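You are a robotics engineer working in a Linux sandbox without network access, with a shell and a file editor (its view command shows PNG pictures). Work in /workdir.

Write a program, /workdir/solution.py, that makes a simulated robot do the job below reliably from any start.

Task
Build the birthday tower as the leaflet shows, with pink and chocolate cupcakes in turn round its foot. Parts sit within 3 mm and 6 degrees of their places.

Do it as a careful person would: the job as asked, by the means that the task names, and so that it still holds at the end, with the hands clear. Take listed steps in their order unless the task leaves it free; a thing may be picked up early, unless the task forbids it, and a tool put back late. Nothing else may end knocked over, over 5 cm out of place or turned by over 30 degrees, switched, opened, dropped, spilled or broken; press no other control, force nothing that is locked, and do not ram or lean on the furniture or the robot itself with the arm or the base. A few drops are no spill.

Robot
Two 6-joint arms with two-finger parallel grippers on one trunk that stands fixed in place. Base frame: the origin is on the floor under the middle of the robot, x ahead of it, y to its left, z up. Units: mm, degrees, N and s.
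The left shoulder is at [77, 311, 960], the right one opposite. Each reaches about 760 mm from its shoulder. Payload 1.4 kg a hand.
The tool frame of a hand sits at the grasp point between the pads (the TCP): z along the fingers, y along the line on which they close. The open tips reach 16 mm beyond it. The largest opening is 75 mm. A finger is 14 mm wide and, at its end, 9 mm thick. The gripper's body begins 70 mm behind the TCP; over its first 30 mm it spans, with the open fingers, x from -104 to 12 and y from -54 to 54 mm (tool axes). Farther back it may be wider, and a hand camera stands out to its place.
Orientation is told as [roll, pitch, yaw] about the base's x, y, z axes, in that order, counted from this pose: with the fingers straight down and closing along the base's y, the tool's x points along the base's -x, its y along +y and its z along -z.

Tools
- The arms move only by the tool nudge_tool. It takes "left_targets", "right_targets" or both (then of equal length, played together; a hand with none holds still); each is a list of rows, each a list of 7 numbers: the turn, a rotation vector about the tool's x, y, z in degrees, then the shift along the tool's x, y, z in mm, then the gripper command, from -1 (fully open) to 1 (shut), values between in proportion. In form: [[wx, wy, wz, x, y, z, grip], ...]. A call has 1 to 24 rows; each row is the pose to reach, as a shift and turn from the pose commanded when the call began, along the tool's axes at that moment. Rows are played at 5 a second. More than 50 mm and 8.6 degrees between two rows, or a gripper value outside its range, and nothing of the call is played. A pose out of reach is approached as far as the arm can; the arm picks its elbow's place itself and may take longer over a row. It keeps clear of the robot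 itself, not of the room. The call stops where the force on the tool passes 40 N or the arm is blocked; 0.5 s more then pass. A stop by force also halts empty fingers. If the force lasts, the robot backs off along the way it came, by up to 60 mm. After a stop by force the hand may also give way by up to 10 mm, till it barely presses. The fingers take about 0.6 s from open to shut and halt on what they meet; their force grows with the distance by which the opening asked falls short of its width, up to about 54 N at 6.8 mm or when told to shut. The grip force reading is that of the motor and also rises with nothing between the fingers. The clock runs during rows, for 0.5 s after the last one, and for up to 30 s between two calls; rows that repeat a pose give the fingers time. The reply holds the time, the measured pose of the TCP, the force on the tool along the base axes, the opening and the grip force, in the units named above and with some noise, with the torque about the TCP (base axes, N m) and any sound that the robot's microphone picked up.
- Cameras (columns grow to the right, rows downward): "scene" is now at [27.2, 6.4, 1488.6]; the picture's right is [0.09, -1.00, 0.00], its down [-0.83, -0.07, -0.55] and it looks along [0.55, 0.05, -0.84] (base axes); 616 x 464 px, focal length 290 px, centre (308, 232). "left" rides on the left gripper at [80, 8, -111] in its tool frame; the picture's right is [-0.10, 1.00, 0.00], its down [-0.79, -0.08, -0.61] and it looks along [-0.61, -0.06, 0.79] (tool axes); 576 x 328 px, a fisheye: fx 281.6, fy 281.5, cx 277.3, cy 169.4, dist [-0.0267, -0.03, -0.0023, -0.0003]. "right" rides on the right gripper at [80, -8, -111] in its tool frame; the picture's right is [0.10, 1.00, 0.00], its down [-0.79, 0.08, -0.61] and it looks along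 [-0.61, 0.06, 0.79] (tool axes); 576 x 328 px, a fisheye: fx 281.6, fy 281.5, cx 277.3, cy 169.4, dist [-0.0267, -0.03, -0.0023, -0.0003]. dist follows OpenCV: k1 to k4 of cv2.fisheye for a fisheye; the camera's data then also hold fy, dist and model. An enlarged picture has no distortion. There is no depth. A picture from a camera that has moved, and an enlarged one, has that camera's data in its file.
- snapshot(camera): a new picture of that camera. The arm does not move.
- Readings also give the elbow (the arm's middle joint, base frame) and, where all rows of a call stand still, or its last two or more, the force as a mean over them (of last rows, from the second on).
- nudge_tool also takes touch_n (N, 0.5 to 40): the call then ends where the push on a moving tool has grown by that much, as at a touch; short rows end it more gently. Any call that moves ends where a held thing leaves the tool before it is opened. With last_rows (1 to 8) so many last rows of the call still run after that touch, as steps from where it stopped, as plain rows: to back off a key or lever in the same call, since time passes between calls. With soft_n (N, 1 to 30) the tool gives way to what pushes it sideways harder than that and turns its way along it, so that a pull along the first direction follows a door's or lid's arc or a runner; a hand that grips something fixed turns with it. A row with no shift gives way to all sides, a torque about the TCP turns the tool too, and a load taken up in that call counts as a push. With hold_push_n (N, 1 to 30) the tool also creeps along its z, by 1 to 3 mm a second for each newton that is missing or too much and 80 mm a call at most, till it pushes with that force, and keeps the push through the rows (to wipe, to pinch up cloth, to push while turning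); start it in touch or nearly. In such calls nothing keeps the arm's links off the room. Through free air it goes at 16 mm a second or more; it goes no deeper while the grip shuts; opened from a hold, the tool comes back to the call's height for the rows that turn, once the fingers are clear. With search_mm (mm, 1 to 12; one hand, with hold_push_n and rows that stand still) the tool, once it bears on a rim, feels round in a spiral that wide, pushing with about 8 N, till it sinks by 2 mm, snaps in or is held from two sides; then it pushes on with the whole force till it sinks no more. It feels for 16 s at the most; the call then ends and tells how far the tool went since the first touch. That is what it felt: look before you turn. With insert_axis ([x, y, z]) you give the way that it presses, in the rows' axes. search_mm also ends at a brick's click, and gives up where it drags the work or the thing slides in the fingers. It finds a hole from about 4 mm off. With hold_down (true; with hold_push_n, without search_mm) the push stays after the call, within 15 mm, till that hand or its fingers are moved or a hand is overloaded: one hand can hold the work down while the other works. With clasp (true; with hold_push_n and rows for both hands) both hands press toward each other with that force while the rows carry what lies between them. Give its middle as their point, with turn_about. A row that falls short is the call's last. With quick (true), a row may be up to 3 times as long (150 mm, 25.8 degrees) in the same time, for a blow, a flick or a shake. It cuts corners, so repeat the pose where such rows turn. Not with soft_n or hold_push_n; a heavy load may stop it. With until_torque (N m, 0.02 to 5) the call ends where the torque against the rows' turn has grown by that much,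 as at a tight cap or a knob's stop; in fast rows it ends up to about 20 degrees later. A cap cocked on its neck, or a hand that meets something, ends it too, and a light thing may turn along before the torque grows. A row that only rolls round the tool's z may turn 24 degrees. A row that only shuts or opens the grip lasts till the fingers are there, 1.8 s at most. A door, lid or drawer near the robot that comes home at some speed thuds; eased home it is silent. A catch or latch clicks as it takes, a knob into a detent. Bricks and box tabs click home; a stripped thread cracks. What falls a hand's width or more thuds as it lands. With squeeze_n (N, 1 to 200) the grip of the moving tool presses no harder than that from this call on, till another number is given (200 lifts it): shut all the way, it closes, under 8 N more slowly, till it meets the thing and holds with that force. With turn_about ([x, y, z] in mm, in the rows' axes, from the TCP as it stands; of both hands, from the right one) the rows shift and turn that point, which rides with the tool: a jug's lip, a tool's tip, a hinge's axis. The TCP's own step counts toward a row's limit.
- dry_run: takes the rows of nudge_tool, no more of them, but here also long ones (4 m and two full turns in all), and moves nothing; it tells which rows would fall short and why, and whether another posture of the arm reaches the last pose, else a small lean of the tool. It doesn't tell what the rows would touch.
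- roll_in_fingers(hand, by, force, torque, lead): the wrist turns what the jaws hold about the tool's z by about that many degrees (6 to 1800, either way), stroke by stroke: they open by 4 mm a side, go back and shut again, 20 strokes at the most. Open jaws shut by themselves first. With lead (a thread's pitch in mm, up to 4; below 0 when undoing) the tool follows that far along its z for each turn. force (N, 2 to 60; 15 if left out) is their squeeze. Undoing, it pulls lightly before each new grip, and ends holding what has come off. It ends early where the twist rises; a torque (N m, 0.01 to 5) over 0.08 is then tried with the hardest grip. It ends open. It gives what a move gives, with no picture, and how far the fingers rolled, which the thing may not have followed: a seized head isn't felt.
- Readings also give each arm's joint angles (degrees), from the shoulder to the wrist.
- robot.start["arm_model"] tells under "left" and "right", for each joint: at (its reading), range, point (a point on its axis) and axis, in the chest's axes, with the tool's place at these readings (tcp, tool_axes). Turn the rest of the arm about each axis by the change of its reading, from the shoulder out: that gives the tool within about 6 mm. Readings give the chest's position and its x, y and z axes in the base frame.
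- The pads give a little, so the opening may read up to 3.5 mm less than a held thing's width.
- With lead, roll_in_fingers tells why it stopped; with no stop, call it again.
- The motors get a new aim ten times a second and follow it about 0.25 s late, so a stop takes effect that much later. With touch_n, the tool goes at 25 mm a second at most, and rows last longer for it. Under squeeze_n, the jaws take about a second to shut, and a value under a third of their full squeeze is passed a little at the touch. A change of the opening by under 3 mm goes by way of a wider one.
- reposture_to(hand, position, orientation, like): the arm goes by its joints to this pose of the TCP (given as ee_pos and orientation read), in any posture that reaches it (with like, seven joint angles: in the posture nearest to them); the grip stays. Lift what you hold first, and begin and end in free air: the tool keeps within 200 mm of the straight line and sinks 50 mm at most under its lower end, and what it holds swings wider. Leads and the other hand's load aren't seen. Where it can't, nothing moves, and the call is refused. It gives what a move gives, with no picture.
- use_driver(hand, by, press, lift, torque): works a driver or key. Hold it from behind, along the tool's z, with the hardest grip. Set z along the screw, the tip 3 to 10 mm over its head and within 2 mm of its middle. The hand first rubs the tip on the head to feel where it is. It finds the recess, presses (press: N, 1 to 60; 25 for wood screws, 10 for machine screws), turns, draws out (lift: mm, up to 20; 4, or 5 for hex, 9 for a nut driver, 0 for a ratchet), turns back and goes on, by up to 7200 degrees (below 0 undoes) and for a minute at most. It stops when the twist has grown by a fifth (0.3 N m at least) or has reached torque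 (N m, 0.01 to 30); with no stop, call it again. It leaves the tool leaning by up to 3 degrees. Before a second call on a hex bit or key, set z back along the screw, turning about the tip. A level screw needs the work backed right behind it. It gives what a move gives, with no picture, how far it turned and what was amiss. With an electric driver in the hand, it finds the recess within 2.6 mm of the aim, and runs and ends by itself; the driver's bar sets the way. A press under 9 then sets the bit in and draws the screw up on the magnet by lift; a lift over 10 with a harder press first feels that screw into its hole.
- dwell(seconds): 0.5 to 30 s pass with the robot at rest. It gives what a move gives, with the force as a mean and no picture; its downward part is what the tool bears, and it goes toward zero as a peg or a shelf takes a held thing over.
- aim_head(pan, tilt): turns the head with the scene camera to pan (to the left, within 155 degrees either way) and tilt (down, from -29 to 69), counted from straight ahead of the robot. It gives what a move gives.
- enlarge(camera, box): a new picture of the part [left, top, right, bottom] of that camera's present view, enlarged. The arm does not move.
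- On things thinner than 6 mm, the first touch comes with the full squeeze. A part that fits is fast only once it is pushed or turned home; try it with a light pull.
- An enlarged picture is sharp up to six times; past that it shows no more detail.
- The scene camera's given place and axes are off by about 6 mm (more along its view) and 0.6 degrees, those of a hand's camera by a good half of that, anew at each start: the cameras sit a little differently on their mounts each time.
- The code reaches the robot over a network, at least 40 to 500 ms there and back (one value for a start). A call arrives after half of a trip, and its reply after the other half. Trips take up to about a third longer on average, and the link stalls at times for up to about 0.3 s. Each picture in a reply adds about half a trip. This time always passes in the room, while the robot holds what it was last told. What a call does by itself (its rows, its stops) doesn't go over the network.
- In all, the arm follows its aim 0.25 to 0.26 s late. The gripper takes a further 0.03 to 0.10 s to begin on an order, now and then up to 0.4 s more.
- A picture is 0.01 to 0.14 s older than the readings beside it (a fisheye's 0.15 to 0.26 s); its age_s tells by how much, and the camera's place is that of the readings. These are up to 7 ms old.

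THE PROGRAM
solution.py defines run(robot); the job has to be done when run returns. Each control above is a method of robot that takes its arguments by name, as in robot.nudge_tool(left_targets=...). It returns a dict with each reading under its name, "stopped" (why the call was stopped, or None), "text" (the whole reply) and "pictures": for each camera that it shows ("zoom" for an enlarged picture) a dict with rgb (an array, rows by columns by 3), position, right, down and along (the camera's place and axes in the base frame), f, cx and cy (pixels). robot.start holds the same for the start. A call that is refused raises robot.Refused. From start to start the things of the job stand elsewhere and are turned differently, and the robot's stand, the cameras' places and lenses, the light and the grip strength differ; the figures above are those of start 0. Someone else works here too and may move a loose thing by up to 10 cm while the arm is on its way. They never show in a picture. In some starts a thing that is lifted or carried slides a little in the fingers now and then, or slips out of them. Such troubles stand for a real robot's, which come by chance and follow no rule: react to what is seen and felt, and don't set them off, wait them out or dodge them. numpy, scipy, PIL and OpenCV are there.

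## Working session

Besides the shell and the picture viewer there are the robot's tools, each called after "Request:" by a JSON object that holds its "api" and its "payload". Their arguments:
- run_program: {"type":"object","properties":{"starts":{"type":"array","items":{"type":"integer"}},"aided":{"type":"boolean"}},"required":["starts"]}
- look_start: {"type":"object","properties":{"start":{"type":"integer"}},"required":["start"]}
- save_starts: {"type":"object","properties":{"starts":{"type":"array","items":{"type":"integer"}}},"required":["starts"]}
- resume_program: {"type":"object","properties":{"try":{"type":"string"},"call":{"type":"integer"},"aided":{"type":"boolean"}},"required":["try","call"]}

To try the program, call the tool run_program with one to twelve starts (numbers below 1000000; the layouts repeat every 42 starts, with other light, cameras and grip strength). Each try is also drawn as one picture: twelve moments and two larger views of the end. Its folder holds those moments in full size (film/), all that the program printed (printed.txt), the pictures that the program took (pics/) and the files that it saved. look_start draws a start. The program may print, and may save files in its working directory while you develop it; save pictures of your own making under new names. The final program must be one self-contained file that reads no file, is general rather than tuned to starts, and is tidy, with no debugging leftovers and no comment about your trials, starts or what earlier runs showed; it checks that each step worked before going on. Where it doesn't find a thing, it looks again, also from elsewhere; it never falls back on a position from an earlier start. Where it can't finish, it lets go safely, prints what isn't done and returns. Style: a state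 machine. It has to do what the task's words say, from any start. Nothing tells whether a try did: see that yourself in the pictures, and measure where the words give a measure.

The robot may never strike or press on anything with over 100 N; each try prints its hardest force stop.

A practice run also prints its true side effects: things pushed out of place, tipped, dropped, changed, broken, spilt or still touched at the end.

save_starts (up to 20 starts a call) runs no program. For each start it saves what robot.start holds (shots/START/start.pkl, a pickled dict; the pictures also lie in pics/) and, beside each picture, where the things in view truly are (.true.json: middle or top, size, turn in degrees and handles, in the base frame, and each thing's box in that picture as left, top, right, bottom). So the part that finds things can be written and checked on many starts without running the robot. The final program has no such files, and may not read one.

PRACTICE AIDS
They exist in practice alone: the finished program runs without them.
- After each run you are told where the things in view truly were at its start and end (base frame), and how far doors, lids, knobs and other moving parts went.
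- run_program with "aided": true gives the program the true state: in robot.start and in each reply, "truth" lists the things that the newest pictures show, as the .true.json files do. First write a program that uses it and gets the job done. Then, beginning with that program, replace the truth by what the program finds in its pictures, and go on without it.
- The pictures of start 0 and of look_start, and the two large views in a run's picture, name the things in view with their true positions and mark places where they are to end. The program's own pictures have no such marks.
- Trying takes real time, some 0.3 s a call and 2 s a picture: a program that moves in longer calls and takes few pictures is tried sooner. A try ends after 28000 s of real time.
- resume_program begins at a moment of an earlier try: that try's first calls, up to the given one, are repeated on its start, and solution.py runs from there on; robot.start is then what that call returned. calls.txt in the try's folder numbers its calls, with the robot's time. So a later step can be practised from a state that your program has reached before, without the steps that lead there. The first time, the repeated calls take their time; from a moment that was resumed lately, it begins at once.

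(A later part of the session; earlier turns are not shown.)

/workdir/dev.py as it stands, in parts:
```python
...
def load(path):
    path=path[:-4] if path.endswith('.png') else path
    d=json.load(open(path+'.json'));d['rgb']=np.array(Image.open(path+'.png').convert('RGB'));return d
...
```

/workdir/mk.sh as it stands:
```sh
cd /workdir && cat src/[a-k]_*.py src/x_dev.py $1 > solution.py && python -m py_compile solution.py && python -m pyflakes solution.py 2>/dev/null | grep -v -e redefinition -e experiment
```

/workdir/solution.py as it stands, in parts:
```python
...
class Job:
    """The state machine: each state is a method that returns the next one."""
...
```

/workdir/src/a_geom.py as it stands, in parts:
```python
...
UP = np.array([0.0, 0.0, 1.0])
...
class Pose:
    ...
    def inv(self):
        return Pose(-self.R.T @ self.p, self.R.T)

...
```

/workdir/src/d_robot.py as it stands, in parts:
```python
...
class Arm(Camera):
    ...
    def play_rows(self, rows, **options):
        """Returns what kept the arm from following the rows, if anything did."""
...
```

```bash
cd /workdir; sed -n 420,701p src/g_job.py
```

```text
            self.give_up(f'the {kind.name} is not where it was')
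        seen = Pose(sighting.pose.p, part.pose.R @ swing(sighting.pose.R[:, 2] @ part.pose.R).T)
        moved, part.pose = norm(part.pose.step_to(seen)) > 9, seen
        if moved:
            return self.choose
        if kind.soft and not part.upset:
            self.layout.hide(view, self.layout.parts)
            if any(s.share > 0.6 for flavour in (PINK, CHOCOLATE) for s in spot(view, flavour, part.pose.p + grid(80, 4))):
                raise Setback('another cupcake has been put beside it')
        tool = part.pose @ self.hold
        arm.move(backed(tool, 12), tool, speed=70)
        arm.settle(tool, tolerance=1.0)
        arm.set_gap(0, kind.squeeze)
        if kind.soft:
            arm.wait()
        note('gap', arm.gap, arm.pose.step_to(tool))
        if not arm.grips(kind):
            raise Setback(f'the fingers missed the {kind.name}')
        held = arm.pose.inv() @ part.pose
        self.take(held + [0, -(held @ (UP * kind.waist))[1], 0])
        arm.move(arm.pose + UP * kind.lift, speed=50)
        return self.put_back if kind.soft and part.fallen else self.carry

    def fetch_cake(self):
        """Slips the fingers along the rim of the cake's plate, pinches it and lifts the cake."""
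        arm, part, dip = self.arm, self.part, -self.hold.R[2, 2]
        gap = 14 + 60 * dip
        arm.set_gap(gap)
        self.travel(arm, backed(part.pose @ self.hold, CAKE_STANDOFF))
        view = arm.look(arm.pose @ [35, 0, 55], 80)
        sighting = best_sighting(view, cake_model, sweep(view, cake_model, part.pose, 12, 2), [4, 4, 3, 0.3, 0.3, 0.5], (12, 8, 5, 3))
        note('part', sighting.share, part.pose.step_to(sighting.pose))
        if sighting.share < 0.45:
            raise Setback('the cake is not where it was')
        part.pose = Pose(sighting.pose.p, part.pose.R)
        tool = part.pose @ self.hold + UP * -14 * dip
        arm.move(backed(tool, CAKE_STANDOFF - 3), tool, speed=60)
        arm.settle(tool, tolerance=1.2)
        arm.set_gap(0)
        note('closing', arm.gap, tool.step_to(arm.pose))
        if not arm.grips(CAKE):
            raise Setback('the fingers missed the plate')
        self.take(levelled(self.hold).inv())
        arm.load = CAKE_WEIGHT, self.held @ CAKE.middle
        arm.move(tool + UP * 60, speed=30)
        note('lifted', arm.gap, tool.step_to(arm.pose), arm.sag)
        return self.carry

    def sight_held(self, view):
        """Finds how the part sits in the fingers now; it may have slid or swung between them."""
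        arm, kind, tool = self.arm, self.part.kind, self.arm.pose
        if not arm.grips(kind):
            raise Setback(f'the {kind.name} slipped out')
        model = gripped(kind.model, self.held, arm.gap / kind.width if kind.soft else 1)
        axes, ray = np.kron(np.eye(2), tool.R), (tool.p - view.pose.p) / norm(tool.p - view.pose.p)

        def fit(guesses, slide, turn):
            slack = axes @ np.diag(np.square([slide, 0.6, slide, 0.8, turn, 0.8])) @ axes.T
            return best_sighting(view, model, guesses, slack, CLOSE_FIT)

        def ranged(pose):
            """The picture tells the part's direction far better than its distance, and slides go downward."""
            firmness = ray / np.square([1, 1, 1 + norm(np.cross(pose.p - tool.p, ray))])
            return pose + -ray * (firmness @ (pose.p - tool.p)) / (firmness @ ray + 0.08)

        sighting = fit([tool], 1, 1.5)
        note('held', sighting.share, tool.step_to(sighting.pose) @ axes, arm.gap)
        if sighting.share < 0.75 or norm(sighting.pose.p - tool.p) > 2:
            guesses = sweep(view, model, tool, 16, 2, range(-42, 43, 3), 5, tool.R[:, [2, 0, 1]])
            slid = fit(guesses + [sighting.pose], 3, 4)
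            note('slid', slid.share, tool.step_to(slid.pose) @ axes)
            if slid.share > sighting.share + 0.06:
                sighting = fit([ranged(slid.pose), Pose(ranged(slid.pose).p, tool.R)], 0.6, 6)
        if sighting.share < 0.4:
            raise Setback(f'the {kind.name} is not to be seen in the fingers')
        note('in hand', tool.step_to(ranged(sighting.pose)))
        self.held = tool.inv() @ ranged(sighting.pose) @ self.held

    def is_askew(self):
        """Whether a cupcake is held so that the hand would have no room, or its camera no view of the ring."""
        return self.part.kind.soft and not 0 < pitch_on(self.held) < 58

    def carry(self):
        """Brings the part over its seat, or over another if that has no room, with the hand on the best side."""
        kind, layout = self.part.kind, self.layout
        if self.is_askew():
            return self.put_back
        for least, index in product((SQUEEZE, 2 * SQUEEZE), sorted(layout.vacant(kind), key=lambda seat: seat != self.seat)):
            seat = layout.seat(kind, index)
            tools = [seat @ upright(0, 0, 0, yaw) @ self.held.inv() for yaw in range(0, 360, 90 if kind is CAKE else 2)]
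            worth, cost = self.rate_places(kind, tools, layout.blocks())
            best = (worth - cost + 3 * np.minimum(worth, 0)).argmax()
            note('carry', worth[best], cost[best])
            if worth[best] > least:
                self.seat = index
                self.travel(self.arm, tools[best] + UP * (kind.plunge + HOVER))
                return self.insert
        raise Setback(f'held like this, the {kind.name} has no room at its seat')

    def sight_seat(self, view):
        """Where the seat is, as a view of the hand's camera shows it."""
        arm, kind, layout = self.arm, self.part.kind, self.layout
        view.cover(kind.hull(arm.pose @ self.held))
        if kind is CANDLE:
            cake = layout.seated(CAKE)[0]
            model = layout.among_seated(cake_model, cake.pose, *layout.seated(PILLAR, PINK, CHOCOLATE, CAKE))
            support = Sighting(view, model, layout.pose(cake), [3, 3, 2, 0.4, 0.4, 3], CLOSE_FIT)
            note('cake', support.share, layout.pose(cake).step_to(support.pose))
            support = support.pose
        else:
            support = self.sight_stand(arm, view)
        return arm.eye() @ view.pose.inv() @ support @ Pose(kind.seats[self.seat])

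    def sight_cake(self):
        """Finds the carried cake and the stand under it with the head's camera; returns the seat."""
        arm, tool = self.arm, self.arm.pose
        if not arm.grips(CAKE):
            raise Setback('the cake slipped out')
        view, model = self.scene.look(self.gauge.stand().p + UP * 60, 150), gripped(cake_model, self.held)
        hide_arm(view, arm)
        guesses = sweep(view, model, tool, 16, 2, range(-21, 22, 3))
        sighting = best_sighting(view, model, guesses, [9, 9, 0.05, 2, 2, 9])
        note('above', sighting.share, tool.step_to(sighting.pose))
        if sighting.share < 0.45:
            raise Setback('the cake is not to be seen in the fingers')
        self.held = tool.inv() @ sighting.pose @ self.held
        view.cover(CAKE.hull(tool @ self.held))
        try:
            self.sight_stand(self.scene, view, least=0.7)
        except Setback:
            self.check_pillars()
        return view.pose @ self.scene.eye().inv() @ self.layout.seat(CAKE, 0)

    def check_pillars(self):
        """Looks under the carried cake with the hand's camera, for when the arm hides the stand from the head."""
        view = self.arm.look(self.gauge.stand().p + UP * 60, 110)
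        shares = [Sighting(view, pillar_model, self.layout.pose(pillar), [3, 3, 2, 0.5, 0.5, 3], CLOSE_FIT).share
                  for pillar in self.layout.seated(PILLAR)]
        note('pillars', np.array(shares))
        if sorted(shares)[-2] < 0.5:
            raise Setback('the pillars are not where they were')

    def insert(self):
        """Lines the part up with its seat as a camera shows both, and sets it down."""
        arm, kind, bias = self.arm, self.part.kind, ORIGIN
        for detour in (None, None, 180, 0, 90):
            if kind is CAKE:
                seat = self.sight_cake()
            else:
                view = arm.look(arm.pose @ self.held.p, 70)
                self.sight_held(view)
                if self.is_askew():
                    return self.put_back
                before, seat = self.sight_grip(view), self.sight_seat(view)
            pose = arm.pose @ self.held
            note('seat', pose.p - seat.p, pose.tilt)
            turn = seat.R @ rot(UP * 90 * round(wrap(pose.yaw - seat.yaw) / 90)) if kind is CAKE else swing(pose.R[:, 2]) @ pose.R
            target = Pose(seat.p, turn) @ self.held.inv()
            if detour is not None:
                # A cupcake that the rim of its ring has tipped leans toward the ring's middle.
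                tipped = kind.soft and pose.tilt > 4
                bias = bias + 2 * radial(bearing(pose.R[:, 2])) if tipped else 2 * radial(bearing(target.R[:, 2]) + detour)
            aim, tip = target + bias, self.held @ (UP * kind.bodies[0][1])
            arm.move(aim + UP * (kind.plunge + 3), speed=50)
            arm.settle(aim + UP * (kind.plunge + 2.2), tip, 0.7)
            arm.move(aim + UP * (-1 if kind.soft else -3), speed=22, free=False)
            miss = arm.pose @ tip - target @ tip
            note('insert', miss, arm.pose.step_to(target)[3:])
            if miss[2] < (0.7 if kind is CAKE else 0.45) * kind.plunge and norm(miss[:2]) < 4.5:
                if kind is CAKE:
                    return self.release
                after = self.sight_grip(arm.look(arm.pose @ self.held.p, 70))
                note('grip', before, after)
                if after[0] > before[0] - 0.2 and after[1] - before[1] < 0.35 * kind.plunge:
                    return self.release
            arm.move(arm.pose + UP * (kind.plunge + HOVER - miss[2]), speed=40, free=False)
        raise Setback(f'the {kind.name} does not go into its seat')

    def sight_grip(self, view):
        """How well the held part shows where it should, and how far it has ridden up in the fingers."""
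        kind, tool = self.part.kind, self.arm.pose
        model = gripped(sunk(kind.model), self.held, self.arm.gap / kind.width if kind.soft else 1)
        sighting = Sighting(view, model, tool, [0.7, 0.7, 4, 2, 2, 0.5], CLOSE_FIT)
        return sighting.share, (sighting.pose.p - tool.p)[2]

    def let_go(self):
        """Opens the fingers and draws them back; returns where the part was left."""
        arm, kind = self.arm, self.part.kind
        if arm.load:
            arm.load, arm.sag = None, np.zeros(6)
        arm.relax()
        arm.set_gap(kind.gaps[1])
        pose, self.held = arm.pose @ self.held, None
        return pose

    def release(self):
        """Lets go, draws back and checks how the part stands."""
        arm, part, kind, layout = self.arm, self.part, self.part.kind, self.layout
        seat = layout.seat(kind, self.seat)
        pose = seat @ upright(0, 0, 0, 90 * round(wrap(self.let_go().yaw - seat.yaw) / 90))
        part.seat, part.pose = self.seat, self.gauge.stand().inv() @ pose
        layout.parts.append(part)
        arm.move(withdrawn(arm.pose, kind), speed=50)
        view = (self.scene if kind is CAKE else arm).look(pose @ kind.middle, max(70, 1.5 * kind.radius))
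        if kind is CAKE:
            hide_arm(view, arm)
        sighting = Sighting(view, sunk(kind.model) if kind.soft else kind.model, pose, [3, 3, 1.5, 2, 2, 5], CLOSE_FIT)
        note('placed', sighting.share, pose.step_to(sighting.pose))
        if sighting.share < 0.55:
            astray = best_sighting(view, kind.model, sweep(view, kind.model, pose + UP * 3, 16, 2), [8, 8, 4, 8, 8, 10])
            note('astray', astray.share, pose.step_to(astray.pose))
            if astray.share > max(sighting.share + 0.15, 0.5) and norm(astray.pose.p - pose.p) > 4:
                print(f'The {kind.name} does not sit in its place and is gripped again.')
                part.seat, part.pose, part.upset = None, astray.pose, True
            elif sighting.share < 0.35:
                raise Setback(f'the {kind.name} is not to be seen in its place')
        return self.choose

    def resting_places(self):
        """Tool poses that set the held part down where it came from or, a cupcake, on a free spot of the tray."""
        part, held = self.part, self.held
        if part.kind is CAKE:
            return [part.pose @ self.hold]
        if not part.kind.soft:
            return [part.pose @ upright(0, 0, 0, yaw) @ held.inv() for yaw in range(0, 360, 10)]
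        # Set down with a lean, a cupcake rights itself.
        pitch, blocks = np.clip(pitch_on(held), -30, 48), self.layout.blocks()
        rise = 17 * abs(np.sin(np.radians(pitch_on(held) - pitch)))
        spots = sorted(self.layout.spots, key=lambda spot: -clearance(np.r_[spot + UP * 50, 20][None], blocks))
        return [Pose(spot + UP * rise, lean(bearing(spot - self.arm.base) + twist, pitch)) @ Pose(-held.p)
                for spot in spots[:len(spots) - len(self.layout.loose(PINK, CHOCOLATE))] for twist in range(-60, 61, 10)]

    def put_back(self):
        """Sets the part in the hand down, to be gripped anew."""
        arm, part, kind, tools = self.arm, self.part, self.part.kind, self.resting_places()
        worth = merit(arm, [[tool, withdrawn(tool, kind), tool + UP * kind.lift] for tool in tools], kind.gaps, self.layout.blocks())
        tool = tools[(worth - awkwardness(arm, tools) - [0.01 * norm(tool.p - arm.base) for tool in tools]).argmax()]
        note('put back', tool.p, worth.max())
        self.travel(arm, tool + UP * max(kind.lift, 30))
        arm.move(tool + UP * (kind.plunge + 3), speed=50)
        with suppress(Setback):
            arm.settle(tool + UP * (kind.plunge + 2))
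            arm.move(tool + -UP, speed=22, free=False)
        part.pose = self.let_go()
        self.layout.parts.append(part)
        arm.move(withdrawn(arm.pose, kind), speed=50)
        return self.survey

    def recover(self):
        """Backs the hand out of the work, with what it still holds, so that all can be looked at anew."""
        arm = self.arm
        if self.held:
            arm.wait()
            if not arm.grips(self.part.kind):
                self.held = arm.load = None
        if arm and arm not in self.parked:
            arm.shunned.append(arm.pose)
            if not self.held:
                arm.set_gap(min(arm.gap + 14, arm.OPENING))
            at_plate = abs(arm.pose.R[2, 1]) > 0.7 and not self.held
            arm.move(withdrawn(arm.pose, CAKE) if at_plate else arm.pose + UP * 25, speed=50)
        self.strikes += 1
        if self.held and self.strikes % 2 == 0:
            return self.put_back
        return self.carry if self.held and self.part.kind is CAKE else self.survey

    def finish(self):
        """Sets down what is still held, clears the hands and tells what isn't done."""
        for arm in 2 * list(self.arms.values()):
            with suppress(Setback, self.robot.Refused):
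                if self.held:
                    self.put_back()
                self.park(arm)
        for kind in STEPS:
            if self.layout.vacant(kind):
                print(f'Not done: {len(self.layout.vacant(kind))} of {len(kind.seats)} ({kind.name}) not in place.')
        if not any(map(self.layout.vacant, STEPS)):
            print('The tower is built.')


def run(robot):
    Job(robot).run()
```

```bash
cd /workdir; cat src/x_dev.py; cat src/x_t.py; cat src/x_sq.py; cat tmp/gp.py; ls runs | tail -25
```

```text
# ---- development hooks
import pickle,time,traceback,io,os
NOTES=open('notes.txt','w');CALLS=[0,0.];T0=time.time();RESUME=None;VERBOSE=None
def note(*a): print(CALLS[0],'%.0f'%CALLS[1],*[np.round(x,2) if isinstance(x,(np.ndarray,float)) else x for x in a],file=NOTES,flush=True)
np.set_printoptions(precision=2,suppress=True,linewidth=220,legacy='1.25')
VIEWS=[];JOB=[None];STATES={}
def freeze(o,memo):
    if isinstance(o,Kind):return ('kind',o.name)
    if isinstance(o,_Spy):return ('robot',)
    if callable(o) and hasattr(o,'__self__'):return ('state',o.__name__)
    if isinstance(o,dict):return ('dict',[(freeze(k,memo),freeze(v,memo)) for k,v in o.items()]) if 'rgb' not in o else ('lens',{**o,'rgb':o['rgb'].shape})
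    if isinstance(o,(list,tuple,set)):return (type(o).__name__,[freeze(v,memo) for v in o])
    if type(o).__name__ in globals() and isinstance(globals()[type(o).__name__],type) and hasattr(o,'__dict__'):
        if id(o) in memo:return ('ref',id(o))
        memo[id(o)]=o;return ('obj',type(o).__name__,id(o),{k:freeze(v,memo) for k,v in o.__dict__.items()})
    if isinstance(o,cycle):return ("raw",None)
    return ('raw',o.copy() if isinstance(o,np.ndarray) else o)
def thaw(t,memo,robot):
    k=t[0]
    if k=='kind':return next(x for x in (PILLAR,PINK,CHOCOLATE,CAKE,CANDLE) if x.name==t[1])
    if k=='robot':return robot
    if k=='state':return getattr(memo['job'],t[1])
    if k=='dict':return {thaw(a,memo,robot):thaw(b,memo,robot) for a,b in t[1]}
    if k=='lens':return {**t[1],'rgb':np.zeros(t[1]['rgb'],'u1')}
    if k in('list','tuple','set'):return {'list':list,'tuple':tuple,'set':set}[k](thaw(v,memo,robot) for v in t[1])
    if k=='ref':return memo[t[1]]
    if k=='obj':
        o=memo[t[2]]=object.__new__(globals()[t[1]]);memo.setdefault('job',o)
        for a,v in t[3].items():setattr(o,a,thaw(v,memo,robot))
        return o
    return t[1].copy() if isinstance(t[1],np.ndarray) else t[1]
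def restore(run,call,robot=None,index=0):
    name,t=pickle.load(open(f'/workdir/runs/{run}/states.pkl','rb'))[call][index];j=thaw(t,{},robot);return j,name
def mark(job,state):
    note('STATE',state.__name__);STATES.setdefault(CALLS[0],[]).append((state.__name__,freeze(job,{})))
def dump():
    pickle.dump(STATES,open('states.pkl','wb'));pickle.dump(VIEWS,open('views.pkl','wb'))
def _keep(self,v,tag):
    j=JOB[0]
    VIEWS.append(dict(cam=self.name,call=CALLS[0],pose=(v.pose.p,v.pose.R),cast=self.cast,tag=tag,lens={**v.lens,'rgb':cv2.imencode('.png' if tag!='pano' else '.jpg',np.clip(v.lens['rgb'],0,255).astype('u1'))[1]},job=freeze(j,{})))
    return v
_look=Camera.look;_pano=Camera.panorama
Camera.look=lambda self,*a,**k:_keep(self,_look(self,*a,**k),'')
Camera.panorama=lambda self,*a,**k:_keep(self,_pano(self,*a,**k),'pano')
class _Spy:
    def __init__(s,r):s.r=r;s.start=r.start;s.Refused=r.Refused
    def __getattr__(s,n):
        f=getattr(s.r,n)
        def g(**k):
            r=f(**k);CALLS[0]+=1;CALLS[1]=r.get('time',CALLS[1]);s.last=r
            for line in r.get('text','').split('\n'):
                if line and not line.startswith(('time','left_','right_','chest ','head pan','left joints allow','right joints allow','taken')) and 'times; it has' not in line:note('TEXT',line[:300])
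            if r.get('stopped'):note('STOPPED',r['stopped'])
            if VERBOSE and n=='nudge_tool':note(' '.join(l for l in r['text'].split('\n') if l.startswith(VERBOSE)))
            return r
        return g
_settle=Arm.settle
def _settle2(self,goal,point=ORIGIN,*a,**k):
    n=CALLS[0];e=goal@point-self.pose@point;_settle(self,goal,point,*a,**k);note('  settle',CALLS[0]-n,e,goal@point-self.pose@point,self.pose.step_to(goal)[3:])
Arm.settle=_settle2
DROPS={};COUNT={};STOP={}
START=int(os.getcwd().split('start')[-1]) if 'start' in os.getcwd() else -1
_send=Arm.send;_carry=Job.carry;_choose=Job.choose;DROP=[None]
def carry(self):
    k=self.part.kind.name.split()[0];COUNT[k]=COUNT.get(k,0)+1;DROP[0]=DROPS.get(START,{}).get((k,COUNT[k]))
    return _carry(self)
def choose(self):
    if START in STOP and not self.layout.vacant(STEPS[STOP[START]]):return None
    return _choose(self)
Job.carry=carry;Job.choose=choose
def _send2(self,aims):
    if DROP[0] is None:return _send(self,aims)
    f,DROP[0]=DROP[0],None;k=JOB[0].part.kind
    _send(self,aims[:max(1,int(f*len(aims)))]);note('DROP',k.name,self.pose.p)
    self.set_gap(k.width+10);self.robot.dwell(seconds=0.5);self.set_gap(0,k.squeeze)
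    raise Setback('emulated slip')
Arm.send=_send2
def run(robot):
    note(os.getcwd(),START)
    spy=_Spy(robot);first=None
    if RESUME:
        JOB[0],name=restore(RESUME[0],RESUME[1],spy,*RESUME[2:]);CALLS[0]=RESUME[1];first=getattr(JOB[0],name)
        if 'patch' in globals():patch(JOB[0])
        for arm in JOB[0].arms.values():
            if arm.name+'_ee_pos' in robot.start:arm.read(robot.start)
    else:JOB[0]=Job(spy)
    try:
        if 'experiment' in globals():experiment(JOB[0])
        else:JOB[0].run(first)
    except Exception:note(traceback.format_exc());raise
    finally:dump()
    note('real',time.time()-T0,'cpu',time.process_time())
DROPS={42:{('pillar',1):0.35,('pillar',4):0.7},45:{('pink',1):0.3,('pink',4):0.55,('chocolate',1):0.4},46:{('pink',2):0.6,('candle',1):0.3,('candle',3):0.7},48:{('cake',1):0.5,('candle',2):0.9}}
STOP={42:0,45:2}
WAYS={f'{g}:{q}':[(g,200),(0,q)] for g in (46.5,47.5,48.5,49.5,50.5,56.5,57.5,58.5,59.5) for q in (3,)}
TRIALS=108
def experiment(j):
    st=j.survey;j.arms['right'].calibrated=True;first=True
    st=j.survey();j.calibrate();j.survey()
    arm=j.use('left');L=j.layout;dents={k:0 for k in WAYS};n=0;ways=cycle(WAYS)
    for part in sorted(L.loose(PINK,CHOCOLATE),key=lambda p:p.pose.p[0]):
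        kind=part.kind
        if n>=TRIALS or min(dents.values())>=2:break
        try:
            fam=holds(kind)[1];tools=[part.pose@h for h in fam]
            pick=merit(arm,[[t,backed(t),t+UP*kind.lift] for t in tools],kind.gaps,L.blocks(part))-awkwardness(arm,tools)
            hold=fam[pick.argmax()]
            arm.set_gap(kind.gaps[1]);j.travel(arm,backed(part.pose@hold))
            view=arm.look(part.pose@kind.middle,70)
            s=best_sighting(view,kind.model,sweep(view,kind.model,part.pose,22,2,(0,)),[8,8,3,0.3,0.3,10])
            note('CUP',kind.name,part.pose.p,s.share,part.pose.step_to(s.pose)[:3])
            if s.share<0.45:continue
            part.pose=Pose(s.pose.p,part.pose.R);tool=part.pose@hold
            arm.move(backed(tool,12),tool,speed=70);arm.settle(tool,tolerance=1.0)
            for rep in range(27):
                if n>=TRIALS or min(dents.values())>=2:break
                w=next(k for k in ways if dents[k]<2);n+=1;log=[];t0=CALLS[1]
                def lg():log.extend((round(arm.gap,1),round(arm.squeeze,1)))
                for g,sq in WAYS[w]:arm.set_gap(g,sq);lg()
                t=CALLS[1]-t0
                arm.read(j.robot.dwell(seconds=2));lg()
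                dent=arm.gap+arm.squeeze/0.9<39.8
                note('TRY',w,'%.1f'%t,*log,'DENT'*int(dent))
                if dent:dents[w]+=1;break
            arm.set_gap(kind.gaps[1]);arm.move(backed(arm.pose),speed=50)
        except Setback as e:
            note('SETBACK',e);arm.set_gap(kind.gaps[1])
            with suppress(Setback):arm.move(arm.pose+UP*30)
import sys,glob,re,numpy as np
D=[]
for run in sorted(sum([glob.glob('/workdir/runs/'+a+'_*') for a in sys.argv[1:]],[])):
    g=None;row=[]
    for l in open(run+'/notes.txt'):
        w=l.split()
        if len(w)<4:continue
        if w[2]=='plan':soft='cupcake' in l
        if w[2]=='gap' and soft:g=float(w[3])
        if w[2]=='held' and g:row.append('%.1f>%.1f'%(g,float(w[-1])));D.append(float(w[-1])-g);g=None
    print(run[-11:],*row)
print(len(D),np.percentile(D,[0,1,5,50,95,100]))
048_start9
049_start45
049_start9
050_start45
050_start9
051_start43
051_start50
051_start52
051_start53
051_start54
051_start56
051_start57
051_start58
051_start59
051_start60
052_start20
052_start21
052_start22
052_start23
052_start24
052_start25
052_start26
052_start27
052_start28
052_start29
```

```bash
cd /workdir; awk '$1>=326 && $1<=352' runs/052_start21/notes.txt | cut -c1-220; sed -n 330,350p runs/052_start21/calls.txt | cut -c1-260; ls runs/052_start21
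```

```text
326 681 ring gap 48.9
330 690 lag [ -2.37 -10.37   0.     0.     0.    -3.58]
332 693 stand left 0.92 [-1.14 -2.38 -0.02  0.13 -0.02 -0.73]
332 693 STATE choose
332 693 plan chocolate cupcake [508.64 349.66 744.  ] 1 6.7 25.0
332 693 STATE fetch
335 701 part 0.88 [-0.79 -0.8   1.85  0.05 -0.03  3.84]
339 708   settle 3 [-1.19  0.12 -0.39] [-1.03 -0.05 -0.46] [-0.    0.04 -0.09]
341 713 gap 39.0 [-1.55 -0.1  -0.8  -0.01  0.12 -0.09]
342 716 STATE carry
342 716 carry 6.76 1.01
343 722 STATE insert
344 722 held 0.83 [ 2.38 -0.11  1.91 -0.48  0.81  0.23] 31.9
344 722 slid 1.0 [ 0.37 -0.19  6.43 -0.39  3.2   0.09]
344 722 in hand [-0.04  0.06 -4.37  0.06  1.23  0.18]
344 722 stand left 0.89 [ 0.82  0.22 -0.36 -0.07  0.15  0.01]
344 722 seat [ 0.5   0.95 10.63] 1.39
348 729   settle 3 [ 2.11 -0.86  0.62] [-0.07 -0.19  0.35] [-0.16  0.19  0.11]
349 731 insert [ 0.31 -0.22  2.01] [ 0.02  0.26 -0.13]
350 731 grip (0.9, -0.7632867616032399) (0.8529411764705882, -0.785316202706781)
350 731 STATE release
330 690.3 s nudge_tool
331 692.6 s nudge_tool
332 692.9 s enlarge
333 696.4 s nudge_tool
334 701.1 s nudge_tool
335 701.4 s enlarge
336 704.0 s nudge_tool
337 705.5 s nudge_tool
338 706.9 s nudge_tool
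339 708.4 s nudge_tool
340 710.8 s nudge_tool
341 712.7 s dwell
342 715.9 s nudge_tool
343 722.0 s nudge_tool
344 722.3 s enlarge
345 724.6 s nudge_tool
346 726.0 s nudge_tool
347 727.5 s nudge_tool
348 729.0 s nudge_tool
349 730.6 s nudge_tool
350 730.9 s enlarge
calls.txt
film
film.png
notes.txt
pics
printed.txt
solution.py
states.pkl
views.pkl
```

```bash
cd /workdir; cat src/c_models.py
```

```text
# ---------------------------------------------------------------- the things

TABLE = 740.0
DECK = 762.0            # top of the stand, and of the rack
STAND_RADIUS = 127.2
RINGS = 98.0 * radial(np.arange(8) * 45)        # odd ones are in line with the pegs
PEGS = 45.25 * radial(45 + np.arange(4) * 90)
PEG_HEIGHT = 16.0
PILLAR_HEIGHT = 95.0
PLATE_RADIUS, PLATE_THICKNESS = 74.9, 4.3
CAKE_WEIGHT = 3.5
RISER = 785.0           # where the cake's plate rests at first
COUNTER = 900.0         # top of the higher table on the left
ROSETTES = 28.2 * radial(45 + np.arange(4) * 90)
ROSETTE_HEIGHT = 67.0
ORIGIN = np.zeros(3)


def arc(style, centre, radius, height, angles):
    """A level circle's edge at the given bearings; inward is toward its middle."""
    out = radial(angles).reshape(-1, 3)
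    return style, centre + out * radius + UP * height, np.cross(UP, out), -out


def flanks(style, eye, centre, lower, upper, count):
    """Both side edges of a cone that runs between two (radius, height) pairs."""
    (r0, z0), (r1, z1) = lower, upper
    sight = eye - centre
    facing = (r0 + (r1 - r0) * (sight[2] - z0) / (z1 - z0)) / max(norm(sight[:2]), 1)
    out = radial(bearing(sight) + np.degrees(np.arccos(np.clip(facing, -1, 1))) * np.repeat([-1, 1], count))
    share = np.tile((np.arange(count) + 0.5) / count, 2)[:, None]
    along = out * (r1 - r0) + UP * (z1 - z0)
    return style, centre + out * r0 + UP * z0 + along * share, along / norm(along[0]), -out


def facing(eye, half, count):
    """Bearings on the side of a circle that is turned to the eye."""
    return bearing(eye) + np.linspace(-half, half, count)


def band(style, eye, radius, height, inward, count, half=55):
    """The near side of a level circle, as an edge whose inward is up (+1) or down (-1)."""
    _, points, along, _ = arc(style, ORIGIN, radius, height, facing(eye, half, count))
    return style, points, along, np.tile(UP * inward, (count, 1))


def silhouette(style, eye, profile, angles):
    """The outline of a rounded solid given by (radius, height) circles; angle 0 is its top."""
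    radii, heights = np.array(profile, float).T
    side, a = np.cross(UP, radial(bearing(eye))), np.radians(angles)[:, None]
    points = UP * heights.mean() + 0 * a
    for _ in range(2):
        sight = (eye - points) / norm(eye - points, axis=1)[:, None]
        top = np.cross(sight, side)
        out = top * np.cos(a) + np.cross(top, sight) * np.sin(a)
        best = (norm(out[:, :2], axis=1)[:, None] * radii + out[:, 2:] * heights).argmax(1)
        points = radial(bearing(out)) * radii[best, None] + UP * heights[best, None]
    return style, points, np.cross(out, sight), -out


def stand_model(eye):
    lit = 'light', 1, 'cool', 0
    angles = np.arange(0, 360, 3.0)
    toward = radial(angles) @ eye
    edges = [arc(('blue', 1, 'blue', 0), ORIGIN, STAND_RADIUS, -0.3, angles[toward < 118]),
             arc(('blue', 1, 'blue', 0), ORIGIN, STAND_RADIUS, -2.3, angles[toward > 132])]
    angles = np.arange(0, 360, 10.0)
    for ring in RINGS:
        toward = radial(angles) @ (eye - ring)
        edges += [arc(lit, ring, 24.0, 5.2, angles[toward - 23 > 0.3 * eye[2]]),
                  arc(lit, ring, 19.3, 0.0, angles[18 - toward > 0.3 * eye[2]])]
    for peg in PEGS:
        edges += [flanks(('light', -1, 'cool', 0), eye, peg, (4.3, 1), (4.3, 11.5), 7),
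                  arc(lit, peg, 2.35, PEG_HEIGHT, bearing(eye - peg) + np.linspace(-80, 80, 7))]
    return edges


def pillar_model(eye):
    side = 'yellow', 1, 'any', 0.4
    edges = [flanks(side, eye, ORIGIN, (9, 14), (9, 82), 14),
             flanks(side, eye, ORIGIN, (10.4, 0.5), (10.4, 6), 2),
             flanks(side, eye, ORIGIN, (10.4, 89), (10.4, 94), 2)]
    for height, outward in ((0, -1), (PILLAR_HEIGHT, 1)):
        if (eye[2] - height) * outward > 0.15 * norm(eye):
            edges += [arc(('light', 0, 'any', 0.2), ORIGIN, 10.45, height, facing(eye, 165, 18)),
                      arc(('light', -1, 'any', 0.2), ORIGIN, 6.0, height, facing(eye, 120, 9))]
        else:
            edges.append(band(('yellow', 1, 'warm', 0.25), eye, 10.45, height, -outward, 12))
    return edges


def candle_model(eye):
    stripe, holder = ('blue', 1, 'blue', 0.15), ('yellow', -1, 'white', 0.25)
    heights = 9.0 + 7.0 * np.arange(8) + 0.34 * (-1) ** np.arange(8)
    edges = [flanks(('blue', 1, 'cool', 0.2), eye, ORIGIN, (3.7, low), (3.7, low + 5.5), 3) for low in heights[::2]]
    edges += [band(stripe, eye, 3.7, heights[k], (-1) ** k, 5) for k in range(7)]
    return edges + [flanks(holder, eye, ORIGIN, (7.1, 2), (7.1, 8), 3), band(('light', 0, 'any', 0.25), eye, 7.05, 0, 1, 5)]


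def wrapper(style, eye, count):
    return [flanks(style, eye, ORIGIN, (17.9, 1), (22.8, 21.5), count), band(style, eye, 17.3, 0, 1, 2 * count)]


def pink_model(eye):
    return wrapper(('blue', 0, 'any', 0.6), eye, 4) + [
        band(('blue', -1, 'warm', 0.35), eye, 22.9, 23.1, 1, 26, 95),
        silhouette(('rosy', 1, 'pink', 1.3), eye, [(18.4, 33.3), (17, 40.8), (9.8, 48.7)], np.arange(0, 360, 13.0))]


def chocolate_model(eye):
    return wrapper(('light', -1, 'dark', 0.45), eye, 6) + [
        band(('light', 1, 'dark', 0.5), eye, 22.8, 24.0, 1, 8),
        silhouette(('light', -1, 'dark', 1.0), eye, [(22.9, 23.5), (20.8, 28.7), (16.5, 41), (8.2, 49.6)],
                   np.arange(-100, 101, 8.0))]


def cake_model(eye):
    rim, half = ('light', 0, 'any', 0.2), np.degrees(np.arccos(PLATE_RADIUS / norm(eye[:2]).clip(80)))
    far = bearing(eye) + np.linspace(half, 360 - half, 50)
    edges = [band(rim, eye, PLATE_RADIUS, 0, 1, 50, half),
             flanks(('yellow', 1, 'any', 0.3), eye, ORIGIN, (49.6, 20), (49.6, 40), 8)]
    if eye[2] < 0:
        edges += [flanks(('light', -1, 'any', 0.3), eye, peg, (4.3, -1), (4.3, -6), 4) for peg in PEGS]
        edges += [arc(rim, ORIGIN, PLATE_RADIUS, 0, far)]
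    else:
        edges += shaded(lambda _: [arc(rim, ORIGIN, PLATE_RADIUS, PLATE_THICKNESS, far)], [0, 0, 56, 5, 62])(eye)
        edges += [band(('rosy', 1, 'pink', 0.8), eye, 53.9, 7.4, 1, 16, 0.9 * half)]
    if eye[2] < 90:
        return edges + [band(rim, eye, PLATE_RADIUS, PLATE_THICKNESS, -1, 50, half),
                        flanks(('light', -1, 'dark', 0.4), eye, ORIGIN, (50.5, 53), (50.2, 58), 4)]
    edges += [silhouette(('light', -1, 'dark', 0.4), eye, [(50.2, 59.5), (48, 62.7)], np.arange(-85, 86, 6.0))]
    for rosette in ROSETTES:
        edges += [arc(('rosy', 1, 'pink', 0.6), rosette, 10.5, 64.4, np.arange(0, 360, 24)),
                  arc(('light', -1, 'any', 0.3), rosette, 3.85, ROSETTE_HEIGHT, np.arange(0, 360, 30))]
    return edges


def gripped(model, held, squash=1):
    """A part's model in the frame of the tool that holds it, narrowed by the squeeze of the fingers."""
    scale = np.array([1, squash, 1])
    return lambda eye: [(style, (held @ points) * scale, along @ held.R.T, inward @ held.R.T)
                        for style, points, along, inward in model(held.inv() @ (eye / scale))]


def shaded(model, cylinders):
    """A model without the points that upright cylinders (x, y, radius, bottom, top) hide."""
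    cylinders = np.reshape(cylinders, (-1, 5))

    def in_sight(eye, points):
        way, offset = (eye - points)[:, None], points[:, None, :2] - cylinders[:, :2]
        ends = np.sort(np.clip((cylinders[:, 3:] - points[:, None, 2:]) / way[..., 2:], 0, 1))
        nearest = -(offset * way[..., :2]).sum(-1) / (way[..., :2] ** 2).sum(-1)
        offset += np.clip(nearest, ends[..., 0], ends[..., 1])[..., None] * way[..., :2]
        return ((norm(offset, axis=-1) > cylinders[:, 2] + 1) | (ends[..., 0] == ends[..., 1])).all(1)

    return lambda eye: [(style, *(array[seen] for array in edge))
                        for style, *edge in model(eye) for seen in [in_sight(eye, edge[0])]]


def sunk(model):
    """A model without the edge of its foot, which a ring hides."""
    return lambda eye: [edge for edge in model(eye) if edge[1][:, 2].max() > 0]


def fingers_model(gap):
    """The outline of both fingertips in the tool's frame, as the hand's camera sees it."""
    def model(_):
        edges, share = [], np.linspace(0.1, 0.9, 8)[:, None]
        for side in (-1, 1):
            corners = FINGERTIP * [1, side, 1] + [0, side * gap / 2, 0]
            for start, end in zip(corners, corners[1:]):
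                points = start + share * (end - start)
                along = np.tile((end - start) / norm(end - start), (len(share), 1))
                edges.append((('light', -1, 'dark', 0), points, along, corners.mean(0) - points))
        return edges
    return model


FINGERTIP = np.array([[-11.0, -0.4, 3.7], [-2.0, -0.2, 14.7], [5.0, 0.3, 16.7], [5.0, 3.7, 16.7], [5.0, 6.5, 0.7]])
FINGER_HULL = np.array([[7, -1, 18], [7, 6, 18], [-7, -1, 18], [7, 35, -48], [-95, -1, -48], [7, -1, -70]])


@dataclass(eq=False)
class Kind:
    """A sort of part, round about its z axis, with its origin where it bears on its seat."""
    name: str
    hand: str
    model: object
    bodies: list            # (radius, bottom, top) of the cylinders that enclose it
    colour: str
    marks: np.ndarray       # points that show its colour
    rest: float             # the height at which it stands at first
    seats: np.ndarray       # its places on the stand, or on the cake
    plunge: float           # how far it sinks into a seat
    waist: float            # the height at which it is gripped
    width: float
    squeeze: float
    pitch: float = 0.0      # the lean of the hand that suits it best
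    fallen: tuple = None    # the tilt of its axis and the height of its origin when it lies on its side
    soft: bool = False

    @property
    def lying(self):
        """Its pose on its side, with the middle of its colour over the origin."""
        turn = rot([0, self.fallen[0], 0])
        return Pose([-(turn @ self.marks.mean(0))[0], 0, self.fallen[1]], turn)

    @property
    def gaps(self):
        """The opening of the fingers when they hold it, and when they are clear of it."""
        return self.width - 7 * self.soft, self.width + 13

    @property
    def radius(self):
        return max(body[0] for body in self.bodies)

    @property
    def height(self):
        return self.bodies[-1][2]

    @property
    def middle(self):
        return UP * self.height / 2

    @property
    def lift(self):
        """How far it is raised from its place before it is carried off."""
        return self.height + 8 if self.soft else self.plunge + 12

    def hull(self, pose):
        return pose @ np.concatenate([radius * radial(np.arange(0, 360, 30)) + UP * height
                                      for radius, *ends in self.bodies for height in ends])


ICING = np.r_[9 * radial(np.arange(0, 360, 60)) + UP * 39, [UP * 45]]
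PILLAR = Kind('pillar', 'right', pillar_model, [(10.5, 0, PILLAR_HEIGHT)], 'gold', np.outer(np.arange(6, 70, 9), UP),
              rest=DECK, seats=PEGS, plunge=PEG_HEIGHT, waist=66, width=18, squeeze=30, pitch=30, fallen=(90, 10.45))
PINK = Kind('pink cupcake', 'left', pink_model, [(19, 0, 9), (23, 9, 31), (18, 31, 43), (11, 43, 51)], 'pink', ICING,
            rest=TABLE + 4, seats=RINGS[::2], plunge=5.2, waist=22, width=45.3, squeeze=3, pitch=25,
            fallen=(76.6, 16.8), soft=True)
CHOCOLATE = replace(PINK, name='chocolate cupcake', model=chocolate_model, colour='brown',
                    marks=np.r_[ICING, ICING - UP * 15], seats=RINGS[1::2])
CAKE = Kind('cake', 'right', cake_model, [(50, -9, 0), (PLATE_RADIUS, 0, 4), (57, 4, 11), (53, 11, 62), (39, 62, 67)],
            'brown', 45 * radial(np.arange(0, 360, 30)) + UP * 60,
            rest=RISER, seats=UP[None] * PILLAR_HEIGHT, plunge=9, waist=2, width=PLATE_THICKNESS, squeeze=200)
CANDLE = Kind('candle', 'right', candle_model, [(2, -17, 0), (7, 0, 9), (4, 9, 66)], 'blue', np.outer(np.arange(6, 56, 3.6), UP),
              rest=DECK, seats=ROSETTES + UP * ROSETTE_HEIGHT, plunge=17, waist=40, width=8, squeeze=20, pitch=32,
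              fallen=(94, 7.7))
STEPS = [PILLAR, PINK, CHOCOLATE, CAKE, CANDLE]
```

```bash
cd /workdir; cat > src/x_t.py <<'EOF'
RESUME=('052_start21',332,0);VERBOSE=('left_finger','left_grasp','left_force')
def release(self):return None
Job.release=release
Job.finish=lambda self:None
EOF
python - <<'EOF'
import pickle
s=pickle.load(open('/workdir/runs/052_start21/states.pkl','rb'))
print([n for n,_ in s[332]],[n for n,_ in s[342]])
EOF
sh mk.sh src/x_t.py; tail -5 solution.py
```

```text
['choose', 'fetch'] ['carry']
    note('real',time.time()-T0,'cpu',time.process_time())
RESUME=('052_start21',332,0);VERBOSE=('left_finger','left_grasp','left_force')
def release(self):return None
Job.release=release
Job.finish=lambda self:None
```

Request:
{"api": "resume_program", "payload": {"try": "052_start21", "call": 332}}

```text
start 21: the program ran to its end; ended at 720 s after 15 calls; force stops 0; side effects: tw cupcake5 broken; tw cupcake5 is still touched; picture: runs/053_start21/film.png
truly, at the start (base frame, mm): blue tower stand middle [453.0, 103.0, 759.0], turned -179.0 degrees; pink cupcake middle [363.0, 434.0, 769.0], turned -3.0 degrees; chocolate cupcake middle [352.0, 338.0, 769.0], turned -12.0 degrees; pink cupcake middle [435.0, 352.0, 769.0], turned 91.0 degrees; chocolate cupcake middle [439.0, 430.0, 769.0], turned 138.0 degrees; pink cupcake middle [515.0, 426.0, 769.0], turned -175.0 degrees; chocolate cupcake middle [511.0, 348.0, 769.0], turned -128.0 degrees; pink cupcake middle [586.0, 431.0, 769.0], turned 127.0 degrees; chocolate cupcake middle [587.0, 344.0, 769.0], turned -34.0 degrees; gold pillar middle [350.0, -93.0, 809.0], turned -91.0 degrees; striped candle middle [300.0, -91.0, 786.0], turned -91.0 degrees;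 gold pillar middle [349.0, -141.0, 809.0], turned -91.0 degrees; striped candle middle [299.0, -139.0, 786.0], turned -91.0 degrees; gold pillar middle [348.0, -189.0, 809.0], turned -91.0 degrees; striped candle middle [298.0, -187.0, 786.0], turned -91.0 degrees; gold pillar middle [346.0, -237.0, 809.0], turned -91.0 degrees
truly, at the end (base frame, mm): blue tower stand middle [463.0, 51.0, 759.0], turned -127.0 degrees; pink cupcake middle [402.0, -28.0, 787.0], turned -33.0 degrees; chocolate cupcake middle [559.0, 62.0, 787.0], turned 173.0 degrees; pink cupcake middle [384.0, 111.0, 787.0], turned 161.0 degrees; chocolate cupcake middle [475.0, -48.0, 787.0], turned -146.0 degrees; pink cupcake middle [541.0, -11.0, 787.0], turned -40.0 degrees; chocolate cupcake middle [367.0, 39.0, 788.0], turned -126.0 degrees; pink cupcake middle [522.0, 127.0, 787.0], turned -81.0 degrees; gold pillar middle [469.0, 6.0, 809.0], turned -22.0 degrees; striped candle middle [300.0, -91.0, 786.0], turned -92.0 degrees; gold pillar middle [429.0, 110.0, 771.0], turned 24.0 degrees; striped candle middle [299.0, -139.0, 786.0], turned -92.0 degrees; gold pillar middle [508.0, 57.0, 809.0], turned -58.0 degrees; striped candle middle [297.0, -187.0, 786.0], turned -92.0 degrees; gold pillar middle [457.0, 96.0, 809.0], turned -15.0 degrees; striped candle middle [296.0, -235.0, 786.0], turned -92.0 degrees
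```

```bash
cd /workdir; cut -c1-220 runs/053_start21/notes.txt; cat runs/052_start21/printed.txt; grep -n -i -e text -e setback -e stopped runs/052_start21/notes.txt | cut -c1-200
```

```text
0 0 /workdir/runs/053_start21 21
332 0 STATE choose
332 0 plan chocolate cupcake [508.64 349.66 744.  ] 1 6.7 25.0
332 0 STATE fetch
333 690 left_force: [0.7, -0.3, -0.2] left_finger_gap: 58.4 left_grasp_force: 0.1
334 694 left_force: [-0.7, 0.4, 1.3] left_finger_gap: 58.4 left_grasp_force: 0.0
335 694 part 0.86 [ 0.04 -0.23  1.58  0.03 -0.02 -3.66]
336 697 left_force: [-3.2, 0.1, 2.1] left_finger_gap: 58.4 left_grasp_force: 0.0
337 699 left_force: [-1.3, 0.5, -0.4] left_finger_gap: 58.4 left_grasp_force: 0.1
337 699   settle 1 [-1.61 -0.17 -0.69] [-0.11 -0.01 -0.26] [ 0.06 -0.45 -0.07]
338 701 left_force: [-0.2, -0.4, 0.4] left_finger_gap: 39.5 left_grasp_force: 3.5
339 703 gap 39.2 [ 1.61  0.16  0.29  0.1  -0.83 -0.12]
340 706 left_force: [-1.8, 0.8, -1.8] left_finger_gap: 34.1 left_grasp_force: 21.1
340 706 STATE carry
340 706 carry 6.61 1.02
341 712 left_force: [-1.5, 1.3, -0.1] left_finger_gap: 33.1 left_grasp_force: 6.5
341 712 STATE insert
342 712 held 0.93 [ 1.44  0.06  1.96 -0.08  0.29 -0.07] 33.1
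342 712 slid 1.0 [ 0.47 -0.06  3.99 -0.12  1.04 -0.07]
342 712 in hand [-0.08 -0.01 -2.97  0.03  0.59  0.21]
342 712 stand left 0.91 [ 4.64  2.34  0.   -0.05 -0.01 -0.89]
342 712 seat [-4.29 -5.26 15.04] 0.56
343 715 left_force: [0.6, -0.9, 0.1] left_finger_gap: 33.1 left_grasp_force: 6.7
344 716 left_force: [-0.1, -0.2, -1.4] left_finger_gap: 33.1 left_grasp_force: 6.2
345 718 left_force: [0.9, -2.0, 0.4] left_finger_gap: 33.1 left_grasp_force: 6.5
345 718   settle 2 [ 1.31 -1.42  1.21] [0.24 0.   0.2 ] [ 0.48  0.11 -0.71]
346 720 left_force: [-0.4, 0.0, 3.7] left_finger_gap: 33.1 left_grasp_force: 6.1
346 720 insert [-0.36  0.18  1.38] [ 0.17  0.28 -0.05]
347 720 grip (1.0, -0.991152220879485) (1.0, -0.5991649861978203)
347 720 STATE release
347 720 real 761.9 cpu 4.68
The tower is built.
```

View /workdir/runs/053_start21/film.png

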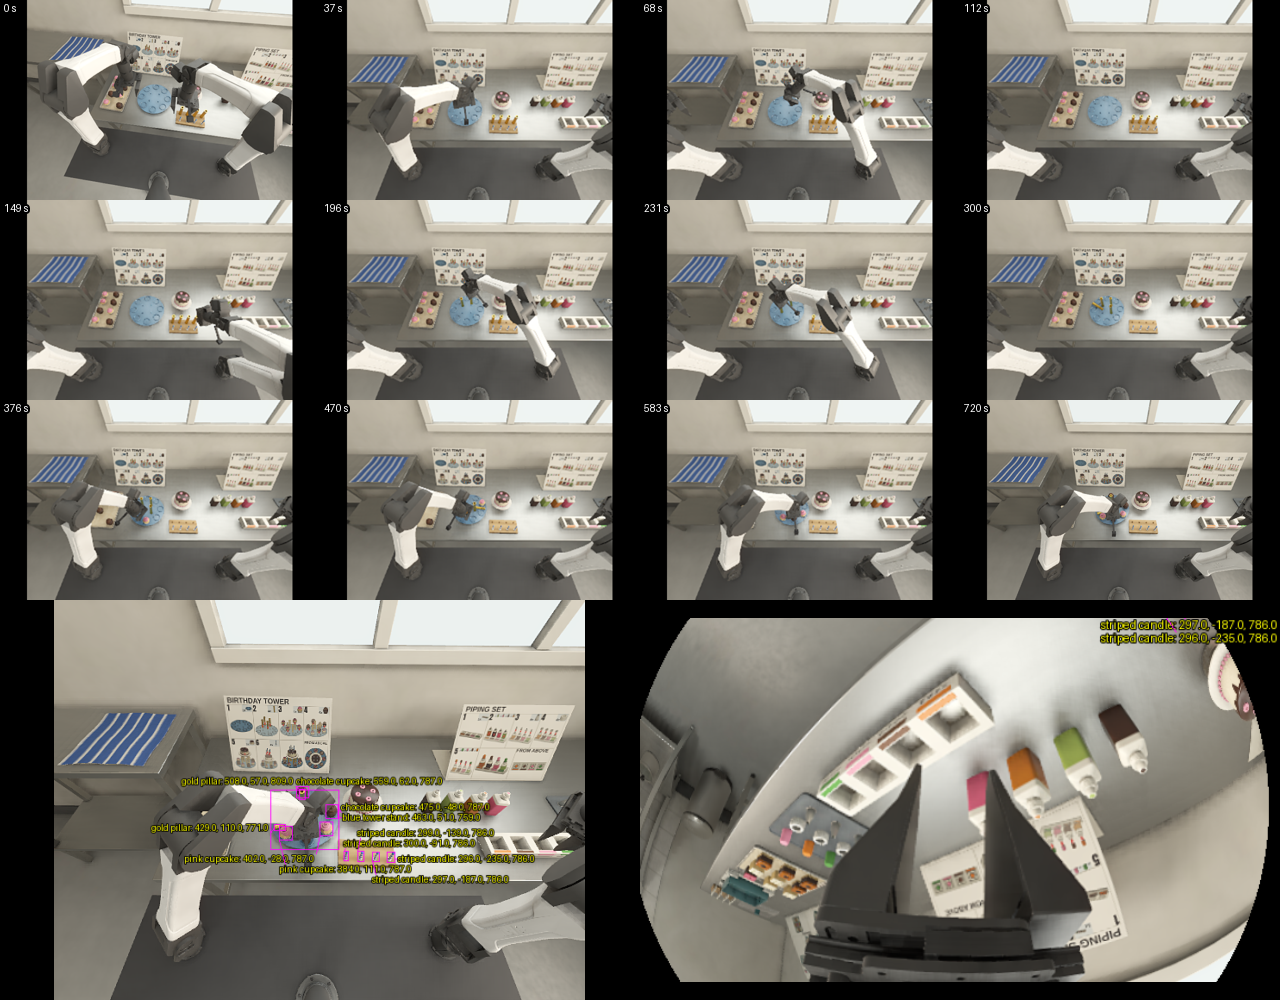

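```bash
cd /workdir; cat > src/x_t.py <<'EOF'
RESUME=('052_start21',332,0);VERBOSE=('left_finger','left_grasp','left_ee')
_take=Job.take
class Done(Exception):pass
def take(self,held):
    _take(self,held);arm=self.arm
    for k in range(14):
        arm.command=arm.command+UP*0
        goal=arm.command+UP*5
        m=arm.command.inv()@goal;arm.command=goal
        arm.play_rows([[0,0,0,*map(float,m.p),arm.grip]])
    for k in range(8):
        arm.play_rows([[0,0,0,0,0,0,arm.grip]])
    raise Done
Job.take=take
def experiment(j):
    st=j.choose
    try:
        while st:st=st()
    except Done:pass
EOF
sh mk.sh src/x_t.py
```

```text
(no output)
```

Request:
{"api": "resume_program", "payload": {"try": "052_start21", "call": 332}}

```text
start 21: the program ran to its end; ended at 727 s after 29 calls; force stops 0; side effects: tw cupcake5 is still touched; picture: runs/054_start21/film.png
truly, at the start (base frame, mm): blue tower stand middle [453.0, 103.0, 759.0], turned -179.0 degrees; pink cupcake middle [363.0, 434.0, 769.0], turned -3.0 degrees; chocolate cupcake middle [352.0, 338.0, 769.0], turned -12.0 degrees; pink cupcake middle [435.0, 352.0, 769.0], turned 91.0 degrees; chocolate cupcake middle [439.0, 430.0, 769.0], turned 138.0 degrees; pink cupcake middle [515.0, 426.0, 769.0], turned -175.0 degrees; chocolate cupcake middle [511.0, 348.0, 769.0], turned -128.0 degrees; pink cupcake middle [586.0, 431.0, 769.0], turned 127.0 degrees; chocolate cupcake middle [587.0, 344.0, 769.0], turned -34.0 degrees; gold pillar middle [350.0, -93.0, 809.0], turned -91.0 degrees; striped candle middle [300.0, -91.0, 786.0], turned -91.0 degrees; gold pillar middle [349.0, -141.0, 809.0], turned -91.0 degrees; striped candle middle [299.0, -139.0, 786.0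], turned -91.0 degrees; gold pillar middle [348.0, -189.0, 809.0], turned -91.0 degrees; striped candle middle [298.0, -187.0, 786.0], turned -91.0 degrees; gold pillar middle [346.0, -237.0, 809.0], turned -91.0 degrees
truly, at the end (base frame, mm): blue tower stand middle [463.0, 51.0, 759.0], turned -127.0 degrees; pink cupcake middle [402.0, -28.0, 787.0], turned -33.0 degrees; chocolate cupcake middle [559.0, 62.0, 787.0], turned 173.0 degrees; pink cupcake middle [384.0, 111.0, 787.0], turned 161.0 degrees; chocolate cupcake middle [475.0, -48.0, 787.0], turned -146.0 degrees; pink cupcake middle [541.0, -11.0, 787.0], turned -40.0 degrees; chocolate cupcake middle [508.0, 347.0, 829.0], turned -128.0 degrees; pink cupcake middle [522.0, 127.0, 787.0], turned -81.0 degrees; chocolate cupcake middle [587.0, 344.0, 769.0], turned -34.0 degrees; gold pillar middle [469.0, 6.0, 809.0], turned -22.0 degrees; striped candle middle [300.0, -91.0, 786.0], turned -92.0 degrees; gold pillar middle [429.0, 110.0, 771.0], turned 24.0 degrees; striped candle middle [299.0, -139.0, 786.0], turned -92.0 degrees; gold pillar middle [508.0, 57.0, 809.0], turned -58.0 degrees; striped candle middle [297.0, -187.0, 786.0], turned -92.0 degrees; gold pillar middle [457.0, 96.0, 809.0], turned -15.0 degrees
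```

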